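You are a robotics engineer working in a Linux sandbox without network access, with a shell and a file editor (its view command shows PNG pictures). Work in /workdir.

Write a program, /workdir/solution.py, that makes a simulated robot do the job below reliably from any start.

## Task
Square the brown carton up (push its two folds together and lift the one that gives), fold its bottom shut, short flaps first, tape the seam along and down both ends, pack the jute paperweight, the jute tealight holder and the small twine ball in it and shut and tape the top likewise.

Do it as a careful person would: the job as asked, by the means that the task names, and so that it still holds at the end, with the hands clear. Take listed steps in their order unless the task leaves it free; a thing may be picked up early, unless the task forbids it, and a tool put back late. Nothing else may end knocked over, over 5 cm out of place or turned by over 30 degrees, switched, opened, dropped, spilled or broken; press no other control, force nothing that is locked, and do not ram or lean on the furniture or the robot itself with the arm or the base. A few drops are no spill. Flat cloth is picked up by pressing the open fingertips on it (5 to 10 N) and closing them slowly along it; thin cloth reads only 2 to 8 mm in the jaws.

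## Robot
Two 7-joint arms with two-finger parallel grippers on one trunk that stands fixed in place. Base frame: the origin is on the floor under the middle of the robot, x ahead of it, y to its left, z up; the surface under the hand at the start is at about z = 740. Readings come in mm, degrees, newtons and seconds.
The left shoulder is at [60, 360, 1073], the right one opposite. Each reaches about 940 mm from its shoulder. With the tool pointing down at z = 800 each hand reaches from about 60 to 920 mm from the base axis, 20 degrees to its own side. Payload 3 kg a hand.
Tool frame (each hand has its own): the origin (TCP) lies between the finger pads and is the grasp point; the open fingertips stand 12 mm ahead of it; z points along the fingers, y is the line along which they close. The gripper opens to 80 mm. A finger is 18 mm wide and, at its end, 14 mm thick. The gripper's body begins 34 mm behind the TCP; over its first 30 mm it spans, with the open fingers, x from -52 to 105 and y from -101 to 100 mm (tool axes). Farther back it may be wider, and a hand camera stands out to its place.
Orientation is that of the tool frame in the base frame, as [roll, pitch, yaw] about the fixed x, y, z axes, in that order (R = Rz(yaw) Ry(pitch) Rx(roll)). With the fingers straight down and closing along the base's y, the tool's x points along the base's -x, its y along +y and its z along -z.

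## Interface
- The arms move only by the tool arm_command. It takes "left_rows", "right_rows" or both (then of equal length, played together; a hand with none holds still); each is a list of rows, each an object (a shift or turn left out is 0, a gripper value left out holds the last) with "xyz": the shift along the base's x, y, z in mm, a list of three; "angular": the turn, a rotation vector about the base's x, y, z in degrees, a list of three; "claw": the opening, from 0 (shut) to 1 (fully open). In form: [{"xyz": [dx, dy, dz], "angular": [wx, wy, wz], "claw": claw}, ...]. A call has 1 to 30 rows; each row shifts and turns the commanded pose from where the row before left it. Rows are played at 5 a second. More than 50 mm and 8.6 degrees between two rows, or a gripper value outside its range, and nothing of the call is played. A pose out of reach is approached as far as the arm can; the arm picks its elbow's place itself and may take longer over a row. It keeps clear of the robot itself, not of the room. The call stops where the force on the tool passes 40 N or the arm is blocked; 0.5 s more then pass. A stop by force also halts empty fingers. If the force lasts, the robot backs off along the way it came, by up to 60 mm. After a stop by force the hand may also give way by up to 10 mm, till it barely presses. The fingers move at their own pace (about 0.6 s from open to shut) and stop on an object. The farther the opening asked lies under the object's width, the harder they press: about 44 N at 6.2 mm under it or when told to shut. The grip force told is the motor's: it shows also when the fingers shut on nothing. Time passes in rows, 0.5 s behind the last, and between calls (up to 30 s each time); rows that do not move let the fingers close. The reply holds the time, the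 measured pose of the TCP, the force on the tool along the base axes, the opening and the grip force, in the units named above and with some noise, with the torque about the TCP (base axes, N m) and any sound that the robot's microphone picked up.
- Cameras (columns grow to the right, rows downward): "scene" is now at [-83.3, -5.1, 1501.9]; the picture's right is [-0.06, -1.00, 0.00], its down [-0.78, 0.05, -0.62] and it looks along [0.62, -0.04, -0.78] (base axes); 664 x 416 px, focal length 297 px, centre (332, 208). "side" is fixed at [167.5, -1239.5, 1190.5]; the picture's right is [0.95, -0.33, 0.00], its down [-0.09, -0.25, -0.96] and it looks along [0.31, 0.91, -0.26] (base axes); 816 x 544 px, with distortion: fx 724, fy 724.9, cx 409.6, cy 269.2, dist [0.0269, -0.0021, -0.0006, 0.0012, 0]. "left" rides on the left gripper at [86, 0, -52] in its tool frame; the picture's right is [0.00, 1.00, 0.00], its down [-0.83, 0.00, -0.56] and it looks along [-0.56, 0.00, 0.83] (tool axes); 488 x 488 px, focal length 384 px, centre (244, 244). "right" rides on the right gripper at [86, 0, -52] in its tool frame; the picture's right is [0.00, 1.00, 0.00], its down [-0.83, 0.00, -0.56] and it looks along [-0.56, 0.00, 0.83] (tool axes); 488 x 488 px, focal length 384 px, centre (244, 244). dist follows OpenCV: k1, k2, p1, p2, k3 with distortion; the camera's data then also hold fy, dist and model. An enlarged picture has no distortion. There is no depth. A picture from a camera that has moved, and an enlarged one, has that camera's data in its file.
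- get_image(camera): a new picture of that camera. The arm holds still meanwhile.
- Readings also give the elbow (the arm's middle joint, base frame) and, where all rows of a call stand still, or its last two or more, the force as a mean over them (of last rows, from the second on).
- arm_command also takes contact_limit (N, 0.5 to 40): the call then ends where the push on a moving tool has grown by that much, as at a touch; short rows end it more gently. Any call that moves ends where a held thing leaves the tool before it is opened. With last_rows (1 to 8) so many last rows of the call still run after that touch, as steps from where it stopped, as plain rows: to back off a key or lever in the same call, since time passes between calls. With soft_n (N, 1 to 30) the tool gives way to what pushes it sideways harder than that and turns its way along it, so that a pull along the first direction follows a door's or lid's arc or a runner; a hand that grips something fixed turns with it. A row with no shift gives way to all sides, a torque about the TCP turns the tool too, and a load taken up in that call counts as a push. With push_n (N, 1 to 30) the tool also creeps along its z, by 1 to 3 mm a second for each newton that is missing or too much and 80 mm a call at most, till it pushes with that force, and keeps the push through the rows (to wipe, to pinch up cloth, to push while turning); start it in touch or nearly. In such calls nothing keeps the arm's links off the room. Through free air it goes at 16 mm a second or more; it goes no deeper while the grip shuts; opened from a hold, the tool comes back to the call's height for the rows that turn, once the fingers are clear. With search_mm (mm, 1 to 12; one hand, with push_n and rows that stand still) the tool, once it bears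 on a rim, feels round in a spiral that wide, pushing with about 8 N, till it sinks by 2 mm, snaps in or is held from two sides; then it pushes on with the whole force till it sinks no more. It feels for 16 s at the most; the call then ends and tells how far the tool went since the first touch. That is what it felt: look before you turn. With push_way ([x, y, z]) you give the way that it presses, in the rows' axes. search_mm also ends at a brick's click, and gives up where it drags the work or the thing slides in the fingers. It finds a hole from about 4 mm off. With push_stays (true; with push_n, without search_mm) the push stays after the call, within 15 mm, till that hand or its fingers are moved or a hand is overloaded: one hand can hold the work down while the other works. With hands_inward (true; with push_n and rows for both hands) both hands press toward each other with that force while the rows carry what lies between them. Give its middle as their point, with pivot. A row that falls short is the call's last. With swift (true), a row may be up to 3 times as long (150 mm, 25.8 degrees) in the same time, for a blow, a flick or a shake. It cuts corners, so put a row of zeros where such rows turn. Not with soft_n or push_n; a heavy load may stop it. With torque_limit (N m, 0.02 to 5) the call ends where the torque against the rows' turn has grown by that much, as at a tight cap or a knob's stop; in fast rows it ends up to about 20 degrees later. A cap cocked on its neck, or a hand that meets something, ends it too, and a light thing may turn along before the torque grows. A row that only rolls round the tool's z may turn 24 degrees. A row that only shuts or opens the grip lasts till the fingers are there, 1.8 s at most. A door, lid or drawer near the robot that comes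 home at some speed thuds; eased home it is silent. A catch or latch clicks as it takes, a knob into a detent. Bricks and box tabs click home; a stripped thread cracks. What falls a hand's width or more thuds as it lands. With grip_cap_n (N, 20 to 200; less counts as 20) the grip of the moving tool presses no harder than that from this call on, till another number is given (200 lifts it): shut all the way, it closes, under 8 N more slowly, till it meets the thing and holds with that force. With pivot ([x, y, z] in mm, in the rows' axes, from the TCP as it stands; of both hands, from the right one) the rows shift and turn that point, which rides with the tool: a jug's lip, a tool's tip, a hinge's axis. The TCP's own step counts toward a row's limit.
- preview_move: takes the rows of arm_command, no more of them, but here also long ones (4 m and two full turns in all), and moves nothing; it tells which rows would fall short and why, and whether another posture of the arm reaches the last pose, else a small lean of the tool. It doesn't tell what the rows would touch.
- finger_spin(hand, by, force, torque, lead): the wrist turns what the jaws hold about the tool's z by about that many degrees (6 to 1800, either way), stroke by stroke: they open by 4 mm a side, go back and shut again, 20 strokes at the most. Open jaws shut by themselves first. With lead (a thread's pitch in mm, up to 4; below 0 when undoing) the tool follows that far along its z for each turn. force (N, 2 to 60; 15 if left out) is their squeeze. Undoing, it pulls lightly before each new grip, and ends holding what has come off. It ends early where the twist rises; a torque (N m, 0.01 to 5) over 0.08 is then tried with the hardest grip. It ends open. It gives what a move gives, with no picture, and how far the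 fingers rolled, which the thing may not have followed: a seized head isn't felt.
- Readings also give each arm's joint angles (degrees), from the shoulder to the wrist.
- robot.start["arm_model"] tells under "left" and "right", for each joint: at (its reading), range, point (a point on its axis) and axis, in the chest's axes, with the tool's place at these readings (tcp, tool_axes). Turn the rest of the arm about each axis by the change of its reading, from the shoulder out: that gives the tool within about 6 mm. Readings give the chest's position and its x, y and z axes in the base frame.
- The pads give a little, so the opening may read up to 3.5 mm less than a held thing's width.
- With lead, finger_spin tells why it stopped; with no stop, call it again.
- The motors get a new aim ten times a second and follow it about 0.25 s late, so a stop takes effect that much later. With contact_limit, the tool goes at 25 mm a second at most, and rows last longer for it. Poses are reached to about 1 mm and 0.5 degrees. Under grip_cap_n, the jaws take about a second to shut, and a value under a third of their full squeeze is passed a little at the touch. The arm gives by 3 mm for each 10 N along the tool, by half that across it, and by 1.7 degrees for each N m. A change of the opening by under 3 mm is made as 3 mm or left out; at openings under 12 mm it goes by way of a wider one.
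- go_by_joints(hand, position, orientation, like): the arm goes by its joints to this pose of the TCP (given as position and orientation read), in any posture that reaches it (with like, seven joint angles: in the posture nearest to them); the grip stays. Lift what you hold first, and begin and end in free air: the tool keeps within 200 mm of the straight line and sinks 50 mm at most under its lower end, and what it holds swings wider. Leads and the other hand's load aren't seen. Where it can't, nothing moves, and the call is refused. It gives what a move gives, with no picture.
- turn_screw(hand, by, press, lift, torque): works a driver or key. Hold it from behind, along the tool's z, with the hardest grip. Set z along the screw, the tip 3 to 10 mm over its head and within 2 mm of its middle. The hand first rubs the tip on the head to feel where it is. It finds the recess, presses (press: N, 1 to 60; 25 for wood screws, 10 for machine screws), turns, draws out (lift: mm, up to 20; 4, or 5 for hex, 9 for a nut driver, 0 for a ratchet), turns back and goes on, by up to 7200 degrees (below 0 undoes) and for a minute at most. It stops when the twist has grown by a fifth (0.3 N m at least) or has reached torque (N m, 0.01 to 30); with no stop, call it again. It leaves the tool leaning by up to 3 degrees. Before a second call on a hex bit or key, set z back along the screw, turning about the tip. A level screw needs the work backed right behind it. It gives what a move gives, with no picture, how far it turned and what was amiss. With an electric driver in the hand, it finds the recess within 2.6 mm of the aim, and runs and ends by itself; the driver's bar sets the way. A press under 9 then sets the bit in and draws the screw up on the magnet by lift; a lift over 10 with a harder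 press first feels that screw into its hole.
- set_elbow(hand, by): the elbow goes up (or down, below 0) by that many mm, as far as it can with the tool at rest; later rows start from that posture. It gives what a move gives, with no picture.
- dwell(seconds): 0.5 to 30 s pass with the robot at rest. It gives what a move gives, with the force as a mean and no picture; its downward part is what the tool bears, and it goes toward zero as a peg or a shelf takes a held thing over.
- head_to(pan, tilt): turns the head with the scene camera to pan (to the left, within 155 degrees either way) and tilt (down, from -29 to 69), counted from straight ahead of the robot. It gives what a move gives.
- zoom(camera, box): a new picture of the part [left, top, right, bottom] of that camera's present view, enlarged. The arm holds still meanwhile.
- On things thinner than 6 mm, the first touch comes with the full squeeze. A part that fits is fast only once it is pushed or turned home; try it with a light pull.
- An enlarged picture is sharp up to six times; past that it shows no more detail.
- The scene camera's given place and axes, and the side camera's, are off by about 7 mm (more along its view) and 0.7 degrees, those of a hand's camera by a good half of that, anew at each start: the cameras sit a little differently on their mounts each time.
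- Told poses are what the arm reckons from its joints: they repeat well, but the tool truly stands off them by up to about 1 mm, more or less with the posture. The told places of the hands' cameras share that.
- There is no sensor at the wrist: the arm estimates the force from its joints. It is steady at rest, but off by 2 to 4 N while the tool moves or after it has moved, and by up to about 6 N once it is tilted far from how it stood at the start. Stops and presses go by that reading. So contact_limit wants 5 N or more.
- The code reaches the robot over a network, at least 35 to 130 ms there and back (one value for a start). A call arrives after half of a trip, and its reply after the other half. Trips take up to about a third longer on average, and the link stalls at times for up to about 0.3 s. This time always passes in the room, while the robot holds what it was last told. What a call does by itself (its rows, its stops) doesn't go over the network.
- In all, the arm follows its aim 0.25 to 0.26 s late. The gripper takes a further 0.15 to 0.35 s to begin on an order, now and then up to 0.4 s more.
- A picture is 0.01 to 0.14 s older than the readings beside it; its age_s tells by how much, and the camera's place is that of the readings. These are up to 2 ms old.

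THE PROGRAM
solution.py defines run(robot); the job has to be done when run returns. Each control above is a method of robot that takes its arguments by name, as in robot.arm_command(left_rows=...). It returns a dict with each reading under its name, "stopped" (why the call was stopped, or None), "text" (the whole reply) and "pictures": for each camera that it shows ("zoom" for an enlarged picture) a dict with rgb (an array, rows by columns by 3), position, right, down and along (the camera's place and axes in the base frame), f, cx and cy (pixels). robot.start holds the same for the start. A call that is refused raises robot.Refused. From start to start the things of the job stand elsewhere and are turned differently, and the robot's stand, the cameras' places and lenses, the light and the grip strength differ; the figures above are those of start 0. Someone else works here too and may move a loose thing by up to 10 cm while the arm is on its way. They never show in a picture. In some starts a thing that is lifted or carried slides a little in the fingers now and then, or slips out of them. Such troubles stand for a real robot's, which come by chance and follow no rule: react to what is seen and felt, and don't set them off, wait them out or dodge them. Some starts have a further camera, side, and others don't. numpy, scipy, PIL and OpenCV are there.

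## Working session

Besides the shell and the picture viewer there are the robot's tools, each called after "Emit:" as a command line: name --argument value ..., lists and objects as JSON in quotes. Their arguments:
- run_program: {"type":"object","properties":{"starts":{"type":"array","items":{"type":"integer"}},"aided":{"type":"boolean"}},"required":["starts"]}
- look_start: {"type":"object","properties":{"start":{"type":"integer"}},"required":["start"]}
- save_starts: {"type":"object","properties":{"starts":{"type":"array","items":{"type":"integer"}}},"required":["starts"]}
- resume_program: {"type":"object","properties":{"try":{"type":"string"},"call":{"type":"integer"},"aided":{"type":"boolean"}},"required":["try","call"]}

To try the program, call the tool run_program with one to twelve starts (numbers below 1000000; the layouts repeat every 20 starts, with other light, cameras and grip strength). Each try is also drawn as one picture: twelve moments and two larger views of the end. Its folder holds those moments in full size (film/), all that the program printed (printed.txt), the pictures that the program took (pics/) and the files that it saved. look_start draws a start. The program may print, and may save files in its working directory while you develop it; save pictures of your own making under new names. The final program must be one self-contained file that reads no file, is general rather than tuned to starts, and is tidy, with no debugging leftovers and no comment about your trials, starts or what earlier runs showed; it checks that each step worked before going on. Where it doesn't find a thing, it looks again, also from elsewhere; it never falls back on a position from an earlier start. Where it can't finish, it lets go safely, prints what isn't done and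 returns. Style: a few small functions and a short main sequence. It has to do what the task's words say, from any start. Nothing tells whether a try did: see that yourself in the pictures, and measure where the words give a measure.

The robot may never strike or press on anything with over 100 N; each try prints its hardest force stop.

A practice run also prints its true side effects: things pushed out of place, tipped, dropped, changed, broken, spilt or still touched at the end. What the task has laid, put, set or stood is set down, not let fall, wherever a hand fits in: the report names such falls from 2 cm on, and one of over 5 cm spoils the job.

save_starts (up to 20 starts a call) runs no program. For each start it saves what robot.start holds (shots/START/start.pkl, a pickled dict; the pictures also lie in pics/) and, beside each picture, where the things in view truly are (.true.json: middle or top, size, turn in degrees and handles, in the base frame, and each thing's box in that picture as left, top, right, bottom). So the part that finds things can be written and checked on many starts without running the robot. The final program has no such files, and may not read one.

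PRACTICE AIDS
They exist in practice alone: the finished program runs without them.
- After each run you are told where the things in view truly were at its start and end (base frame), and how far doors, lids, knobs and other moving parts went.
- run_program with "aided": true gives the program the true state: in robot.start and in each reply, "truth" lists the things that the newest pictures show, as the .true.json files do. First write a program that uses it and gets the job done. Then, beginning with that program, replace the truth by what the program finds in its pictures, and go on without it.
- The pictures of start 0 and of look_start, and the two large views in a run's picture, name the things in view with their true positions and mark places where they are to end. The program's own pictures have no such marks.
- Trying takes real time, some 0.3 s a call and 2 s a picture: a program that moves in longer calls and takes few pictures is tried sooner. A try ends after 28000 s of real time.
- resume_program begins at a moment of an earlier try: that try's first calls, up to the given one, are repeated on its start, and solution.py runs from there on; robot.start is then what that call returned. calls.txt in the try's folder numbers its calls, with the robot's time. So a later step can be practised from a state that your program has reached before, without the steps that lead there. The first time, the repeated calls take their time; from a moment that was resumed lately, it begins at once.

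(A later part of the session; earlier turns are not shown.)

```bash
cd /workdir && cat final/c_steps.py
```

```text
# ---------------------------------------------------------------- squaring the carton up

def fold_finger(side, u, height, slant, deeper=0):
    """Fingers whose inner sides touch a fold of the flat carton, leaning outwards by `slant`."""
    along, inward = lean(-Z, -side * X, slant), lean(-side * X, Z, slant)
    return tool(vec(u, 0, height) + (deeper - TIP) * along - 9 * inward, along, -X)


def on_folds(flat, angle, tilt, corner, left_slant, right_slant, overlap):
    """Both hands on the folds of a tube opened by `angle`, tilted on its lower right `corner`."""
    left = vec(corner, 0, 3) - LONG * lean(X, Z, -tilt)
    right = vec(corner, 0, 3) + SHORT * lean(X, Z, angle - tilt)
    return {LEFT: flat @ fold_finger(-1, left[0], left[2] + 3, left_slant, 3),
            RIGHT: flat @ fold_finger(1, right[0], right[2] + 1, right_slant, overlap)}


OPENING = [(20, 0, 128, 3, 5, 7), (30, 2, 138, 8, 8, 7), (45, 7, 158, 15, 11, 7), (60, 15, 180, 20, 15, 7),
           (75, 20, 190, 22, 15, 7), (90, 25, 200, 25, 15, 7), (105, 30, 200, 30, 15, 7), (122, 35, 200, 39, 15, 7)]
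EASING = [(112, 26, 200, 35, 13, 14), (105, 20, 200, 32, 10, 18), (98, 14, 200, 30, 6, 20), (91, 8, 200, 27, 3, 20),
          (84, 3, 200, 24, 0, 20), (78, 1.5, 200, 20, 0, 20), (68, 1.5, 200, 20, 0, 20)]
STANDING_JOINTS = [40, 10, 40, 124, -80, 75, -60]


def slide_clear(arms, eyes):
    """Slide the flat carton under the fingertips till both its folds can be reached."""
    def pressing(side, height):
        return tool(vec(10 + 100 * side, 0, height + TIP), -Z, side * X)

    for _ in range(4):
        flat, goal = eyes.flat(), eyes.flat_place
        move, turn = step_between(flat @ shift(85), goal @ shift(85))
        if abs(move[0]) < 15 and abs(move[1]) < 12 and abs(turn[2]) < 3:
            return flat
        arms.move(both(flat, pressing, 260), jaws=60)
        arms.move(both(flat, pressing, 60))
        arms.move(both(flat, pressing, 20), contact_limit=12)
        arms.settle()
        for hand in HANDS:
            arms.press(hand, -Z, 3)
        path = [blend(flat, goal, share) @ np.linalg.inv(flat) for share in np.linspace(0, 1, 7)[1:]]
        arms.move(*({hand: moved @ arms.aim[hand] for hand in HANDS} for moved in path), step=8, turn=2)
        arms.rise(60, *HANDS)
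        arms.park(LEFT)
        arms.rise(240, RIGHT)
        eyes.carton = goal
    raise Trouble("the flat carton did not slide clear")


def crack_open(arms, flat):
    """Push the folds of the flat carton together and lift the right one, which gives."""
    def at_folds(height):
        return {LEFT: flat @ fold_finger(-1, -128, height + 1, -5), RIGHT: flat @ fold_finger(1, 297, height + 2, 0)}

    def squeeze(force, lift, rows):
        arms.move({LEFT: arms.aim[LEFT], RIGHT: shift(z=lift) @ arms.aim[RIGHT]},
                  step=lift / rows + 0.001, hands_inward=True, push_n=force)

    arms.move(at_folds(240), jaws=64)
    arms.move(at_folds(70))
    arms.settle()
    require(not arms.move(at_folds(0), contact_limit=10), "something was in the way at the folds")
    for force in (12, 18, 22, 26, 30, 30):
        squeeze(force, 3, 6)
    squeeze(20, 30, 10)


def follow_folds(arms, flat, stages, **pace):
    """Lead the folds through stages; a jolt that stops the arms once is gone through."""
    for stage in stages:
        try:
            arms.move(on_folds(flat, *stage), **pace)
        except Trouble:
            arms.move(on_folds(flat, *stage), **pace)


def square_up(arms, eyes):
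    """Open the carton into a tube, bend its creases past square and turn its bottom to the left hand."""
    def beside(hands, gap, height):
        return {hand: rigid(SIDE[hand] * gap * flat[:3, 0] + height * Z) @ hands[hand] for hand in HANDS}

    if eyes.touched:
        eyes.lying()
    stages = [stage for stage in OPENING if stage[0] > eyes.angle]
    if eyes.angle < 12:
        flat = slide_clear(arms, eyes)
        eyes.touched = True
        crack_open(arms, flat)
    else:
        flat = eyes.carton @ shift(120 - stages[0][2])
        hands = on_folds(eyes.carton, eyes.angle, 1.5, 120, 20, 0, 12)
        arms.move(beside(hands, 14, 250), beside(hands, 14, 2), jaws=64)
    turned = place(flat[0, 3], eyes.flat_place[1, 3] - 200, TABLE, -105) @ shift(-200)
    eyes.carton, eyes.angle = flat @ shift(60), 45
    follow_folds(arms, flat, stages, step=4, turn=2)
    arms.move(*(on_folds(blend(flat, turned, share), *OPENING[-1]) for share in (0.33, 0.67, 1)), step=6, turn=2)
    arms.wait(8)
    follow_folds(arms, turned, EASING, step=8, turn=4)
    arms.go(LEFT, beside(arms.aim, 20, 50)[LEFT])
    arms.park(LEFT)
    arms.go(RIGHT, on_folds(turned, 88, 0, 140, 0, 0, 24)[RIGHT], step=8)
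    arms.go(RIGHT, beside(arms.aim, 30, 40)[RIGHT])
    eyes.carton, eyes.angle = turned @ shift(25), 75
    eyes.lying()
    require(eyes.angle > 55, "the carton did not open")


def stand_up(arms, eyes):
    """Take the lying tube by its left bottom flap and tip it on end, at the work place."""
    lying, wall, edge = eyes.lying(), lean(X, Z, eyes.angle), shift(y=136)
    pinch = tool(vec(-121.5, -125, 2) + 95 * wall, lean(Y, -wall, 20), wall)
    clear, goal = lying @ pinch @ shift(z=-50), eyes.work @ shift(-85 * wall[0], -85 * wall[2], 0)
    arms.grip(40, LEFT)
    arms.swing(LEFT, shift(z=200) @ clear, STANDING_JOINTS)
    arms.go(LEFT, clear)
    require(not arms.go(LEFT, lying @ pinch, contact_limit=8), "the hand met the carton")
    arms.grip(0, LEFT)
    require(arms.width(LEFT) > 0.5, "the left bottom flap was missed")
    arms.go(LEFT, *(shift(z=18 * share) @ blend(lying @ edge, goal, share) @ spin(X, -90 * share)
                    @ np.linalg.inv(edge) @ pinch for share in np.linspace(0, 1, 19)[1:]), step=25)
    arms.settle(LEFT)
    arms.press(LEFT, -Z, 2)
    arms.grip(32, LEFT)
    arms.rise(50, LEFT)
    arms.park(LEFT)
    eyes.carton = shift(z=RIM_BOTTOM - TABLE) @ eyes.work


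def flap_pinch(side, angle, height):
    """Fingers from above on a short flap of the standing tube."""
    return tool(vec(121.5 * side, 0, height), -Z, -lean(X, Y, angle))


def set_square(arms, eyes):
    """Take both short flaps and set the standing tube down square at the work place."""
    tube = eyes.open_box(RIGHT, bend=30)
    goal = shift(z=RIM_BOTTOM - TABLE) @ eyes.work
    arms.move(both(tube, flap_pinch, eyes.angle, 160), jaws=40)
    arms.move(both(tube, flap_pinch, eyes.angle, 62), step=20)
    arms.grip(0, *HANDS)
    require(min(map(arms.width, HANDS)) > 0.5, "a short flap was missed")
    arms.move(both(tube, flap_pinch, eyes.angle, 67), both(goal, flap_pinch, 90, 67),
              both(goal, flap_pinch, 90, 62), step=15, turn=4)
    arms.grip(32, *HANDS)
    arms.move(both(goal, flap_pinch, 90, 160))
    arms.park(RIGHT)
    eyes.carton, eyes.angle = goal, 90


# ---------------------------------------------------------------- folding the flaps

def short_finger(side, u, height):
    """An open hand, straight down, with its inner fingertip `u` from the middle."""
    return tool(vec(side * (u + 47), 22, height + TIP), -Z, -Y)


def long_pinch(side, angle, back=0):
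    """The left hand on the near long flap's corner or the right on the far one's, folded by `angle`."""
    flap = lean(Z, -side * Y, angle)
    along = lean(-flap, -side * X, 55)
    return tool(vec(104 * side, 87 * side, 0) + 66 * flap - back * along, along, side * flap - X)


def fingertips(point, along, camera):
    """A leaning hand whose lowest fingertip edge is at `point`."""
    return tool(point + 9 * np.hypot(*along[:2]) * Z - TIP * along, along, camera)


def fold_short_flaps(arms, box):
    """Bend both short flaps well past flat at once, so that they stay nearly shut."""
    def fingers(*path):
        return (both(box, short_finger, u, height) for u, height in path)

    arms.move(*fingers((150, 146)), jaws=80)
    arms.move(*fingers((145, 58)))
    arms.move(*fingers((128, 58), (110, 56), (90, 50), (76, 40), (68, 21), (66, -4), (68, -19), (74, -33)), step=8)
    arms.wait(10)
    arms.move(*fingers((66, -4), (66, 41)), step=15)
    arms.move(*fingers((120, 166)))


def fold_long_flaps(arms, box):
    """Fold the long flaps in over the short ones, then press them shut to set their creases."""
    def holding(height, v=-26):
        return box @ fingertips(vec(0, v, height), lean(-Z, -Y, 30), -Y)

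    def straddling(height):
        return box @ fingertips(vec(-35, 0, height), lean(-Z, X, 20), -X)

    def fold_half(hand):
        arms.go(hand, box @ long_pinch(SIDE[hand], 0), step=20)
        arms.grip(0, hand)
        require(arms.width(hand) > 0.5, "a long flap was missed")
        arms.go(hand, *(box @ long_pinch(SIDE[hand], angle) for angle in range(5, 36, 5)))

    arms.go(LEFT, box @ long_pinch(-1, 0, 70), jaws=32)
    arms.go(RIGHT, holding(130))
    arms.go(RIGHT, holding(30), holding(-6), step=20)
    fold_half(LEFT)
    arms.go(RIGHT, holding(30, -12), holding(140, 0), box @ short_finger(1, 150, 190))
    arms.go(RIGHT, box @ long_pinch(1, 0, 70), jaws=32)
    fold_half(RIGHT)
    arms.move(*(both(box, long_pinch, angle) for angle in range(40, 76, 5)))
    arms.wait(6)
    arms.move(*(both(box, long_pinch, angle) for angle in range(70, 44, -5)))
    arms.grip(16, *HANDS)
    arms.move(both(box, long_pinch, 45, 50), both(shift(z=80) @ box, long_pinch, 45, 130))
    arms.park(RIGHT)
    arms.go(LEFT, straddling(150), straddling(70), jaws=76)
    arms.go(LEFT, straddling(-3), step=8)
    arms.wait(10)
    arms.go(LEFT, straddling(130), step=20)


def shut(arms, eyes):
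    box = eyes.open_box()
    fold_short_flaps(arms, box)
    fold_long_flaps(arms, box)


# ---------------------------------------------------------------- taping

GUN_GRIP = tool(vec(-182, 33, 2.5), lean(-Z, X, 19.5), -X)
CROSSWISE_JOINTS, ASKEW_JOINTS = [55, 5, 10, 130, -95, 35, -145], [30, 20, 10, 115, 90, 28, -20]


def roller(u, height, slope, v=0):
    """The hand that has the gun's roller at (u, v, height), its handle `slope` over the seam."""
    x, y = lean(-X, -Z, slope), lean(-X, Z, 90 - slope)
    return rigid((u, v, height), np.column_stack([x, y, Y])) @ GUN_GRIP


def near_flap_finger(angle, gap):
    """The open left hand astride the near crease, its upper pad on the flap, which is folded by `angle`."""
    pad = vec(-30, -86, gap + 1.5) + 38 * lean(Z, Y, angle)
    return tool(pad, lean(-Z, lean(Y, X, 18), 48), lean(X, -Y, 18)) @ shift(0, 40, -TIP)


def take_gun(arms, eyes):
    grip = eyes.gun() @ GUN_GRIP
    arms.go(RIGHT, shift(z=150) @ grip, jaws=44)
    arms.go(RIGHT, shift(z=80) @ grip)
    require(not arms.go(RIGHT, shift(z=4) @ grip, contact_limit=10), "the hand met the gun")
    arms.go(RIGHT, grip)
    arms.grip(0, RIGHT)
    arms.wait()
    require(abs(arms.width(RIGHT) - 22) < 2, "the gun's handle was missed")
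    return grip


def hold_shut(arms, box):
    """Shut the near long flap with the left hand and bear on it, so that the carton stays put."""
    arms.grip(80, LEFT)
    arms.swing(LEFT, box @ near_flap_finger(48, 170), ASKEW_JOINTS if box[0, 0] < -0.4 else CROSSWISE_JOINTS)
    arms.go(LEFT, box @ near_flap_finger(48, 40))
    arms.settle(LEFT)
    arms.go(LEFT, *(box @ near_flap_finger(angle, 0) for angle in range(50, 91, 10)), step=10)
    arms.press(LEFT, -Z, 5.5)


def lay_tape(arms, box):
    """Roll up the left end, along the seam and down the right end, and cut the tape there."""
    def roll(*path, **options):
        arms.go(RIGHT, *(box @ roller(*stage) for stage in path), **options)

    def press(way, give):
        arms.settle(RIGHT)
        start = (np.linalg.inv(box) @ arms.aim[RIGHT] @ np.linalg.inv(GUN_GRIP))[:3, 3]
        depth = arms.press(RIGHT, box[:3, :3] @ way, give, np.linalg.inv(GUN_GRIP)[:3, 3])
        return start + depth * way

    arms.rise(150, RIGHT)
    roll((230, 120, 60), (60, 85, 80, 10), (-160, 80, 84, 10), (-165, 20, 84), (-150, -46, 84))
    arms.settle(RIGHT)
    roll((-143, -46, 84))
    u = press(X, 7.5)[0]
    roll((u, -4, 84), step=6)
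    roll((-143, 10, 84), (-143, 75, 84, 10), (-110, 75, 84, 12), step=20)
    arms.settle(RIGHT)
    roll((-110, 45, 84, 6), (-110, 19, 84), step=8)
    height = 14 + 5 - arms.press(RIGHT, -Z, 3)
    roll((-90, height, 80), (118, height, 80), step=8)
    roll((124, 20, 80), *((144, 20, slope) for slope in range(80, 13, -11)), (144, -5, 14), step=20)
    u = press(-X, 2.5)[0]
    roll((u, -46, 14), step=6)
    arms.heard = ""
    roll((u + 3, -46, 25), (u + 5, -46, 36), (u + 6, -46, 47))
    for depth in range(0, 20, 3):
        roll((u + 5 - depth, -46, 58))
        if "snap" in arms.heard:
            break
    roll((190, -46, 58), step=10)
    require("snap" in arms.heard, "the tape was not cut")


def put_gun_back(arms, box, grip):
    if arms.width(RIGHT) > 15:
        arms.settle(RIGHT)
        arms.rise(max(0, box[2, 3] + 280 - arms.aim[RIGHT][2, 3]), RIGHT, exact=False)
        arms.go(RIGHT, box @ roller(260, 110, 64), exact=False)
    arms.put_back(RIGHT, grip)


def flank_finger(side, reach):
    """Open fingers along a long wall: the left hand's on the near one, the right's on the far one."""
    return fingertips(vec(0, side * (reach + 9), -35), lean(-Z, -side * Y, 10), side * Y)


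def turn_to(arms, eyes, yaw):
    """Turn the carton on the table between both hands, unless it already points that way."""
    box = eyes.shut_box()
    goal = shift(25 * (yaw < -90)) @ place(*eyes.work[:2, 3], box[2, 3], yaw)
    if abs(yaw_of(np.linalg.inv(goal) @ box)) < 20:
        return box
    arms.park(LEFT)
    above = shift(z=1080 - box[2, 3]) @ box
    arms.go(RIGHT, above @ tool(vec(250, 130, 0), -Z, X))
    arms.move(both(above, flank_finger, 130))
    arms.move(both(shift(z=70) @ box, flank_finger, 120), both(box, flank_finger, 110), jaws=80)
    arms.settle()
    arms.move(*(both(blend(box, goal, share), flank_finger, FLANK - 1.5) for share in np.linspace(0, 1, 13)),
              step=10, turn=4)
    arms.move(both(goal, flank_finger, 120), both(shift(z=70) @ goal, flank_finger, 130))
    arms.park(LEFT)
    arms.park(RIGHT)
    eyes.carton = goal
    return eyes.shut_box()


def tape(arms, eyes):
    """Tape the seam; a carton too far off for the gun to cross it is turned askew meanwhile."""
    box = turn_to(arms, eyes, np.interp(eyes.work[0, 3], [500, 505, 545, 585], [-90, -130, -147, -157]))
    grip = take_gun(arms, eyes)
    try:
        hold_shut(arms, box)
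        lay_tape(arms, box)
    finally:
        put_gun_back(arms, box, grip)
    arms.go(LEFT, box @ near_flap_finger(90, 20), box @ shift(-20, -40) @ near_flap_finger(90, 170))
    arms.park(LEFT)
    eyes.check_tape(turn_to(arms, eyes, -90))
    arms.park(RIGHT)


# ---------------------------------------------------------------- turning the carton over

def end_finger(side, reach, height, roll):
    """Fingertips on an end wall; the camera is down at a roll of 180 and up at 0."""
    slant = 13 * np.cos(np.radians(roll))
    along, camera = lean(-side * X, -Z, slant), lean(Z, -side * X, slant)
    tips = tool(9 * abs(along[2]) * side * X - TIP * along, along, camera)
    return shift(side * reach, 0, height) @ spin(X, roll) @ tips


def turn_over(arms, eyes):
    """Take the carton between the fingertips of both hands and roll it upright."""
    start, goal = shift(z=TABLE - RIM_BOTTOM) @ eyes.shut_box(), eyes.work

    def carrying(share):
        height = np.interp(share, [0, 0.15, 0.75, 1], [105, 185, 185, 94])
        return both(blend(start, goal, min(1, 2 * share)), end_finger, 119, height, 180 * (1 - share))

    arms.move(both(start, short_finger, 210, 320), jaws=40)
    arms.move(both(start, end_finger, 175, 200, 180), both(start, end_finger, 135, 130, 180),
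              both(start, end_finger, 135, 105, 180))
    arms.settle()
    arms.move(carrying(0), step=4)
    arms.move(*map(carrying, np.linspace(0, 1, 21)[1:]), step=20)
    arms.move(both(goal, end_finger, 119, 86, 0), both(goal, end_finger, 135, 86, 0), step=4)
    arms.move(both(goal, end_finger, 175, 220, 0), both(goal, short_finger, 210, 320))
    arms.park(*HANDS)
    eyes.carton, eyes.angle = shift(z=RIM_TOP - TABLE) @ goal, 90


# ---------------------------------------------------------------- packing

FLOOR = 748.0 - RIM_TOP
THINGS = {PAPERWEIGHT: (32, -1), HOLDER: (40, 1), BALL: (42, 0)}
GRIP_HEIGHT = 28


def inside(u, height, roll=0):
    """The left hand in the open carton, `height` over its floor; the lean keeps the wrist off the flaps."""
    return shift(u, 21, FLOOR + height) @ spin(Y, -roll) @ tool(vec(0, 0, 0), lean(-Z, -Y, 5), -Y)


def pack(arms, eyes, thing):
    """Set a thing down in the carton, as near its end of it as the hand fits."""
    end = THINGS[thing][1]
    box = eyes.open_box()
    grip = eyes.thing(thing) @ tool(GRIP_HEIGHT * Z, lean(-Z, -X, 5), -X)
    arms.go(LEFT, shift(z=130) @ grip, jaws=80)
    require(not arms.go(LEFT, grip, contact_limit=10), f"the hand met something beside the {thing.name}")
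    arms.grip(0, LEFT, force=25)
    require(abs(arms.width(LEFT) - 50) < 10, f"the {thing.name} was missed")
    arms.go(LEFT, shift(z=240) @ grip, box @ inside(0, 260))
    require(arms.width(LEFT) > 40, f"the {thing.name} slipped out")
    arms.settle(LEFT)
    arms.go(LEFT, box @ inside(0, 60), box @ inside(20 * end, GRIP_HEIGHT + 8), step=20)
    arms.press(LEFT, -Z, 2.5)
    arms.grip(62, LEFT)
    arms.go(LEFT, box @ inside(18 * end, 62), box @ inside(0, 70), box @ inside(0, 260))


def push_aside(arms, eyes, thing):
    """Push a packed thing on to its end of the carton with the back of a finger."""
    box, end = eyes.carton, THINGS[thing][1]
    entry, roll = (-30, -13) if end > 0 else (26, 7)
    arms.go(LEFT, box @ inside(0, 260), box @ inside(0, 70), jaws=0)
    arms.go(LEFT, box @ inside(entry, 60, roll), box @ inside(entry, 42, roll),
            box @ inside(-19 * end, 28), box @ inside(2 * end, 28, min(0, 10 * end)), step=6, turn=3)
    arms.grip(80, LEFT)
    arms.grip(60, LEFT)
    arms.go(LEFT, box @ inside(0, 70), box @ inside(0, 260))
```

```bash
cd /workdir && cat final/d_job.py final/z_main.py final/shim.py final/z_aided.py; cat final/b.sh final/mk.sh tools/res.sh tools/sum.sh tools/ed.py
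```

```text
# ---------------------------------------------------------------- the job

STEPS = [("find the things", lambda arms, eyes: eyes.survey()),
         ("square the carton up", square_up), ("stand it on end", stand_up), ("set it square", set_square),
         ("fold its bottom shut", shut), ("tape its bottom", tape), ("turn it over", turn_over),
         ("pack the paperweight", partial(pack, thing=PAPERWEIGHT)),
         ("push it aside", partial(push_aside, thing=PAPERWEIGHT)),
         ("pack the tealight holder", partial(pack, thing=HOLDER)),
         ("push it aside", partial(push_aside, thing=HOLDER)),
         ("pack the twine ball", partial(pack, thing=BALL)),
         ("fold its top shut", shut), ("tape its top", tape)]


def let_go(arms):
    """Open the hands, draw them back and park them."""
    for hand in (RIGHT, LEFT):
        with suppress(Trouble):
            arms.settle(hand)
            arms.grip(min(80, arms.width(hand) + 16), hand)
            arms.go(hand, arms.aim[hand] @ shift(z=-30))
        with suppress(Trouble):
            arms.park(hand)


def attempt(arms, eyes, step):
    for _ in range(3):
        try:
            step(arms, eyes)
            return True
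        except Trouble as trouble:
            print(f"Trouble: {trouble}.")
            let_go(arms)
    return False


def run(robot):
    arms = Arms(robot)
    eyes = Eyes(arms)
    for number, (_, step) in enumerate(STEPS):
        if not attempt(arms, eyes, step):
            print("Not done:", ", ".join(name for name, _ in STEPS[number:]))
            return
    print("The carton is packed, shut and taped.")


# ---------------------------------------------------------------- practice only
import sys as _sys
np.set_printoptions(precision=1, suppress=True, linewidth=200)
def log(*a):
    with open('log.txt','a') as f: print(*a,file=f)
TRUTH={}; NEW={}; COUNT=[0]
def angles():
    o=' '.join(''.join(w[0] for w in n.split()[2:]).replace('f','F',1 if n.split()[2]=='front' else 0)+f'={t["now"]:.0f}' for n,t in sorted(NEW.items()) if 'now' in t and n.startswith('brown') and abs(t['now'])>=3 and abs(t['now']-90)>1.5 and 'back wall' not in n and 'left wall' not in n)
    c=NEW.get('brown carton')
    o+=''.join(' %s%s'%(n.split()[1][:3],np.array(NEW[n]['centre']).astype(int)) for n in (t.name for t in THINGS) if n in NEW and NEW[n]['centre'][1]<-40 and NEW[n]['centre'][2]<800)
    return o+(' C%s y%.0f t%.0f'%(np.array(c['centre']).astype(int),c['yaw'],c['tilt']) if c else '')
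_call=Arms.call
def call(self,control,**k):
    COUNT[0]+=1
    try: r=_call(self,control,**k)
    except Trouble as e: log(COUNT[0],'REFUSED',control,k.get('hand'),np.array(k.get('position',0)).round(),str(e)[19:90]); raise
    if r.get('truth'):
        NEW.clear(); NEW.update({t['name']:t for t in r['truth']}); TRUTH.update(NEW)
    f=_sys._getframe(1); st=[]
    while f and f.f_code.co_name!='run':
        if not f.f_code.co_name.startswith('<') and not isinstance(f.f_locals.get('self'),Arms): st.append(f'{f.f_code.co_name}:{f.f_lineno}')
        f=f.f_back
    hs=[h for h in HANDS if h+'_rows' in k or k.get('hand')==h] if control!='dwell' else HANDS
    o=' '.join(f'{h[0].upper()}{self.pose(h)[:3,3].round().astype(int)} F{self.force(h).round().astype(int)} w{self.width(h):.1f}' for h in hs)
    t=r.get('text',''); ex=(' HEARD '+t.split('heard:')[1].split('\n')[0][:30] if 'heard:' in t else '')+(' STOP '+r['stopped'][:90] if r.get('stopped') else '')
    log(' '.join(f'{COUNT[0]} {st[0] if st else ""} {control[:3]} {o} | {angles()}{ex}'.split()).replace('[ ','['))
    with open('joints.txt','a') as f: print(COUNT[0],self.readings['left_joint angles'],self.readings['right_joint angles'],file=f)
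    return r
Arms.call=call
_press=Arms.press
def press(self,*a,**k):
    d=_press(self,*a,**k); log('   pressed %.1f'%d,'g',self.readings[a[0]+'_gripper_force'],'T',(vec(*self.readings[a[0]+'_wrist_torque'])*100).astype(int)); return d
Arms.press=press


def true_state(shape,state):
    n=shape.name; c=NEW.get('brown carton'); rw=NEW.get('brown carton right wall') or NEW.get('brown carton left wall')
    if n=='flat carton' and 'brown carton back wall' in NEW:
        t=NEW['brown carton back wall']; V=-unit(vec(*t['axis'][:2],0)); return state_of(place(*t['centre'][:2],TABLE,np.degrees(np.arctan2(-V[0],V[1])))@shift(-170),2)
    if n=='opened carton' and c and rw: return vec(*c['centre'][:2],TABLE,c['yaw'],rw['now'])
    if n in('open carton','folded carton') and c and rw:
        return state_of(place(*c['centre'][:2],state[2],c['yaw'])@rigid(lean(X,Y,rw['now'])*87)@shift(y=0 if state[2]>900 else -174),rw['now'] if n[0]=='o' else state[4])
    if n=='tape gun' and 'red tape gun' in NEW:
        g=NEW['red tape gun']; return state_of(place(*g['centre'][:2],GUN_HEIGHT,g['yaw'])@shift(140.5,-50))
    t=NEW.get({'board':'project board'}.get(n,n))
    if t: return vec(*t['centre'][:2],state[2],t['yaw'] if n in('board','jute paperweight') else state[3],0)
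_fit=View.fit
def fit(self,shape,guess,spread):
    st,sc=_fit(self,shape,guess,spread); t=true_state(shape,vec(*guess)); e=''
    if t is not None:
        e=st-t; e[3]=(e[3]+90)%180-90
    log('   fit',shape.name,'%.2f'%sc,st.round(),'err',e)
    with open('fits.txt','a') as f: print(COUNT[0],repr(shape.name),list(map(float,guess)),list(map(float,spread)),st.tolist(),None if t is None else t.tolist(),self.eye.tolist(),int(self.rgb.sum(dtype=float)),sep='|',file=f)
    return st,sc
View.fit=fit
def keep(eyes):
    import pickle; pickle.dump({k:(v if k!='things' else {s.name:p for s,p in v.items()}) for k,v in vars(eyes).items() if k!='arms'},open('eyes_%d.pkl'%COUNT[0],'wb'))
def resumed(robot,path):
    import pickle; arms=Arms(robot); eyes=Eyes(arms); d=pickle.loads(path); vars(eyes).update(d); eyes.things={s:d['things'][s.name] for s in THINGS}
    return arms,eyes
def rest(arms,eyes,begin=0,end=99):
    for i,(name,st) in list(enumerate(STEPS))[begin:end]:
        log('== step',i,'at call',COUNT[0]); keep(eyes)
        if not attempt(arms,eyes,st): log('GAVE UP',i); print('GAVE UP',i); return
        if i==0: log('   offsets',eyes.offsets[LEFT],eyes.offsets[RIGHT],'work',eyes.work[:2,3],'flat',(eyes.flat_place@shift(85))[:2,3])
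    log('== end at call',COUNT[0]); keep(eyes)
_let_go=let_go
def let_go(arms):
    log('TROUBLE',_sys.exc_info()[1]); _let_go(arms)


def run(robot):
    arms = Arms(robot); eyes = Eyes(arms)
    rest(arms, eyes)
#!/bin/bash
# practice build: b.sh [main file]
cd /workdir/final; ./mk.sh a_core.py b_fit.py b_eyes.py c_steps.py d_job.py shim.py ${1:-z_aided.py}
#!/bin/bash
cd /workdir/final; cat "$@" > ../solution.py; python3 -m py_compile ../solution.py
#!/bin/bash
# res.sh RUN CALL [body file]: builds a main that resumes with eyes_CALL.pkl; body defaults to rest(arms,eyes,$STEP,$END)
cd /workdir; python3 - "$@" <<'P'
import sys,os
run,call,body=sys.argv[1:4]
b=open(f'runs/{run}/eyes_{call}.pkl','rb').read()
body=open(body).read() if os.path.exists(body) else '    '+body+'\n'
open('final/z_res.py','w').write(f'\n\ndef run(robot):\n    arms,eyes=resumed(robot,{b!r})\n'+body)
P
final/b.sh z_res.py
#!/bin/bash
# summary of runs: sum.sh 056
for d in $(ls -d /workdir/runs/$1* | sort -V); do echo "-- $(basename $d): $(grep -c '== step' $d/log.txt) steps, $(grep -c '== end' $d/log.txt) end; $(grep offsets $d/log.txt | sed 's/.*work/work/')"; 
awk '/^== step/{s=$3} $1+0>0{c=$1} /TROUBLE|GAVE/{print "   s" s " c" c " " substr($0,1,110)} /thud/{print "   s" s " " substr($0,1,60) " thud"} /HEARD/&&(s==5||s==13){x=substr($0,index($0,"HEARD")+6); gsub(/rip/,"r",x); gsub(/snap/,"S",x); gsub(/[, ]/,"",x); p=p" "substr(x,1,6)} /pressed/&&(s==5||s==13){p=p" <"$2">"; g=$4} /   tape/{sub(/ *tape (left|right) */,""); t=t $0} END{print "   g" g p; if (t) print "   " t}' $d/log.txt; done
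grep -H REFUSED /workdir/runs/$1*/log.txt | sed 's/.*runs.//; s/.log.txt//' | cut -c1-110
def sub(f,a,b,n=1):
    f='/workdir/final/'+f; s=open(f).read(); assert s.count(a)>=1,(f,a); open(f,'w').write(s.replace(a,b) if n==0 else s.replace(a,b,n))
def between(f,a,b,new):
    f='/workdir/final/'+f; s=open(f).read(); i=s.index(a); j=s.index(b,i) if b else len(s); open(f,'w').write(s[:i]+new+s[j:])
```

```bash
cd /workdir; cat tools/layouts.json | head -c 3000; ls runs | tail -20; cat tools/lg.sh tools/last.sh
```

```text
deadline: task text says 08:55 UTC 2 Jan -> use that
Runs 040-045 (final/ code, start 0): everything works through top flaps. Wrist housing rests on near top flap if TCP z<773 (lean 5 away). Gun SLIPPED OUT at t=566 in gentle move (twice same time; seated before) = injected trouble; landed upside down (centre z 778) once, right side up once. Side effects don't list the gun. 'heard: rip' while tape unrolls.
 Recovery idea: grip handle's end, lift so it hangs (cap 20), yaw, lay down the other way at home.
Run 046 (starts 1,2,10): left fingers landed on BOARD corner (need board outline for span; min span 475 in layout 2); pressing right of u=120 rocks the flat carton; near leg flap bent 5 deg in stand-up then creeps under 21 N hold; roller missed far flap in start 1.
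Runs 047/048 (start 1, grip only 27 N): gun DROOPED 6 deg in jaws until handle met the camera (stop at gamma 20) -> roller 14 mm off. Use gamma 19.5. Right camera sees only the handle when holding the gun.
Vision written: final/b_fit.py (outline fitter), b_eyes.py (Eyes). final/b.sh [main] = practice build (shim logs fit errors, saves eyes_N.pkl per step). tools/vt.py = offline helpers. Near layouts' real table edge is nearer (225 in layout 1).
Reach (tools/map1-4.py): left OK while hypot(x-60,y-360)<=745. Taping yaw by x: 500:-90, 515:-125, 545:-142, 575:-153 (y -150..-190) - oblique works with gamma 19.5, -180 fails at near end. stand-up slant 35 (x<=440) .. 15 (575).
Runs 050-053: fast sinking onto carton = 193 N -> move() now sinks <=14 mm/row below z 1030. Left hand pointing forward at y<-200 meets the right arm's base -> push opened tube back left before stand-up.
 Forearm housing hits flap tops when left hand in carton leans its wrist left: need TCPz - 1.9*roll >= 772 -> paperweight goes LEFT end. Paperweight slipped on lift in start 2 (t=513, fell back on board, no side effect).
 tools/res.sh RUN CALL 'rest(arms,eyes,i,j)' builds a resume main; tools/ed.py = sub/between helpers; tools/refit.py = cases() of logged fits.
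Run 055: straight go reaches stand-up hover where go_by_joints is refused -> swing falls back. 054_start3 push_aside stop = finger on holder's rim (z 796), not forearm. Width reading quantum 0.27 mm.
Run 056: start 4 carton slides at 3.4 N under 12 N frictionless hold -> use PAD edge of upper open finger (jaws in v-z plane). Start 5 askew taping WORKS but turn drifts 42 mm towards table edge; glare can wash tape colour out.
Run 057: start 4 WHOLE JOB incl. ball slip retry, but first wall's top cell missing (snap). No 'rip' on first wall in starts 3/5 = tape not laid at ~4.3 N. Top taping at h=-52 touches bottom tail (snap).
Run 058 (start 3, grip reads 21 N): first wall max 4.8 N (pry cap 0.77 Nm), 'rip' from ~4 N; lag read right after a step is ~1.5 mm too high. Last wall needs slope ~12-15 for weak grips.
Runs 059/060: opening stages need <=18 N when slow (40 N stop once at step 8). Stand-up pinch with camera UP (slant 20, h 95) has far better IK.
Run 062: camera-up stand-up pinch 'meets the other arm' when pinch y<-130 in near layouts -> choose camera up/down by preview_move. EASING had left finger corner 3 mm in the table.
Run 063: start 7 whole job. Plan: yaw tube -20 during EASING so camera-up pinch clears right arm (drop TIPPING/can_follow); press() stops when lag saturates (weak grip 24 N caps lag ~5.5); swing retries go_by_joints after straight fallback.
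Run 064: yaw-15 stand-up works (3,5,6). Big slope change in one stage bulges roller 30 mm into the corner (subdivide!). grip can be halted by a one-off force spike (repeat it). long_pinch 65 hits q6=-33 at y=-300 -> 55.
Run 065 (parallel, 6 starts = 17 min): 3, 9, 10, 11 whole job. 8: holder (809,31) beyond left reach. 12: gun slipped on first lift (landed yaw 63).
{"0": {"O": [547.5436675217296, -150.2352570542696], "yaw": -83.08877288097533, "gun": [623.460215991899, -620.693109395271, -0.2918783872622385], "board": [496.0, 182.0, 20.0], "foot": 690, "things": {"jute paperweight": [496.0, 182.0, 20.0], "jute tealight holder": [530.0, 88.0, 20.0], "small twine ball": [462.0, 276.0, 20.0]}}, "1": {"O": [420.0, -90.0], "yaw": -90.0, "gun": [584.511669929939, -528.7214445727113, 0.023947303636140838], "board": [431.0, 269.0, -32.0], "foot": 620, "things": {"jute paperweight": [431.0, 269.0, -32.0], "jute tealight holder": [378.0, 184.0, -32.0], "small twine ball": [483.0, 354.0, -32.0]}}, "2": {"O": [408.8306344680878, -44.97618569147846], "yaw": -103.89717631501536, "gun": [613.0801221313206, -471.0033240918768, -6.066093641463893], "board": [471.0, 290.0, -45.0], "foot": 590, "things": {"jute paperweight": [471.0, 290.0, -45.0], "jute tealight holder": [401.0, 219.0, -45.0], "small twine ball": [542.0, 361.0, -45.0]}}, "3": {"O": [470.0, -240.0], "yaw": -90.0, "gun": [645.1196316018863, -684.2366567912097, 0.760261713298098], "board": [505.0, 95.0, -153.0], "foot": 680, "things": {"jute paperweight": [505.0, 95.0, -153.0], "jute tealight holder": [459.0, 184.0, -153.0], "small twine ball": [551.0, 6.0, -153.0]}}, "4": {"O": [570.0, -190.0], "yaw": -90.0, "gun": [747.7140825669849, -626.4832212449842, 0.5135460708427089], "board": [720.0, 152.0, 34.0], "foot": 770, "things":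 {"jute paperweight": [720.0, 152.0, 34.0], "jute tealight holder": [776.0, 69.0, 34.0], "small twine ball": [664.0, 235.0, 34.0]}}, "5": {"O": [636.600679796068, -209.0339898033988], "yaw": -88.8542371618249, "gun": [900.9649474229888, -669.8650014990402, 0.41953579820574727], "board": [703.0, 113.0, -158.0], "foot": 880, "things": {"jute paperweight": [703.0, 113.0, -158.0], "jute tealight holder": [666.0, 206.0, -158.0], "small twine ball": [741.0, 21.0, -158.0]}}, "6": {"O": [405.2165610595435, -196.09809043695006], "yaw": -66.5014343240479, "gun": [662.6533341121167, -594.3862428255004, 12.883244957153627], "board": [419.0, 121.0, -8.0], "foot": 680, "things": {"jute paperweight": [419.0, 121.0, -8.0], "jute tealight holder": [405.0, 22.0, -8.0], "small twine ball": [433.0, 220.0, -8.0]}}, "7": {"O": [470.0, -140.0], "yaw": -90.0, "gun": [638.1107897886238, -575.0568667344119, 0.25973381677694585], "board": [566.0, 148.0, 98.0], "foot": 665, "things": {"jute paperweight": [566.0, 148.0, 98.0], "jute tealight holder": [665.0, 162.0, 98.0], "small twine ball": [467.0, 134.0, 98.0]}}, "8": {"O": [660.5951377843026, -216.75775260455467], "yaw": -61.38954033403479, "gun": [861.546681655365, -583.5226445036209, 17.8624651491603], "board": [751.0, 112.0, 35.0], "foot": 930, "things": {"jute paperweight": [751.0, 112.0, 35.0], "jute tealight holder": [809.0, 31.0, 35.0], "small twine ball": [693.0, 194.0, 35.0]}}, "9": {"O": [547.2630712202543, -173.38683115884388], "yaw": -71.92767785104051, "gun": [778.5418644211713, -554.6902934706961, 8.059_start5
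060_start5
061_start3
061_start5
061_start6
061_start7
062_start3
063_start3
063_start5
063_start6
063_start7
064_start3
064_start5
064_start6
065_start10
065_start11
065_start12
065_start3
065_start8
065_start9
#!/bin/bash
# compact log of the newest run: lg.sh [from] [to] [dir]
d=${3:-$(/workdir/tools/last.sh)}
awk -v a=${1:-0} -v b=${2:-9999} '{ if ($1+0>0) n=$1+0; if (n>=a && n<=b) print }' $d/log.txt | grep -v "^[0-9]* [a-z_:0-9]* \(dwe\|get\|go_\)\|^[0-9]* look" | sed -e 's/ arm / /' -e 's/ rw=\(89\|90\|91\)//' -e 's/ t90//' | awk -F'|' '{ if (NF>1 && $2==p) print $1; else print; if (NF>1) p=$2 }' | cut -c1-190
#!/bin/bash
ls -d /workdir/runs/* | tail -${1:-1} | head -1
```

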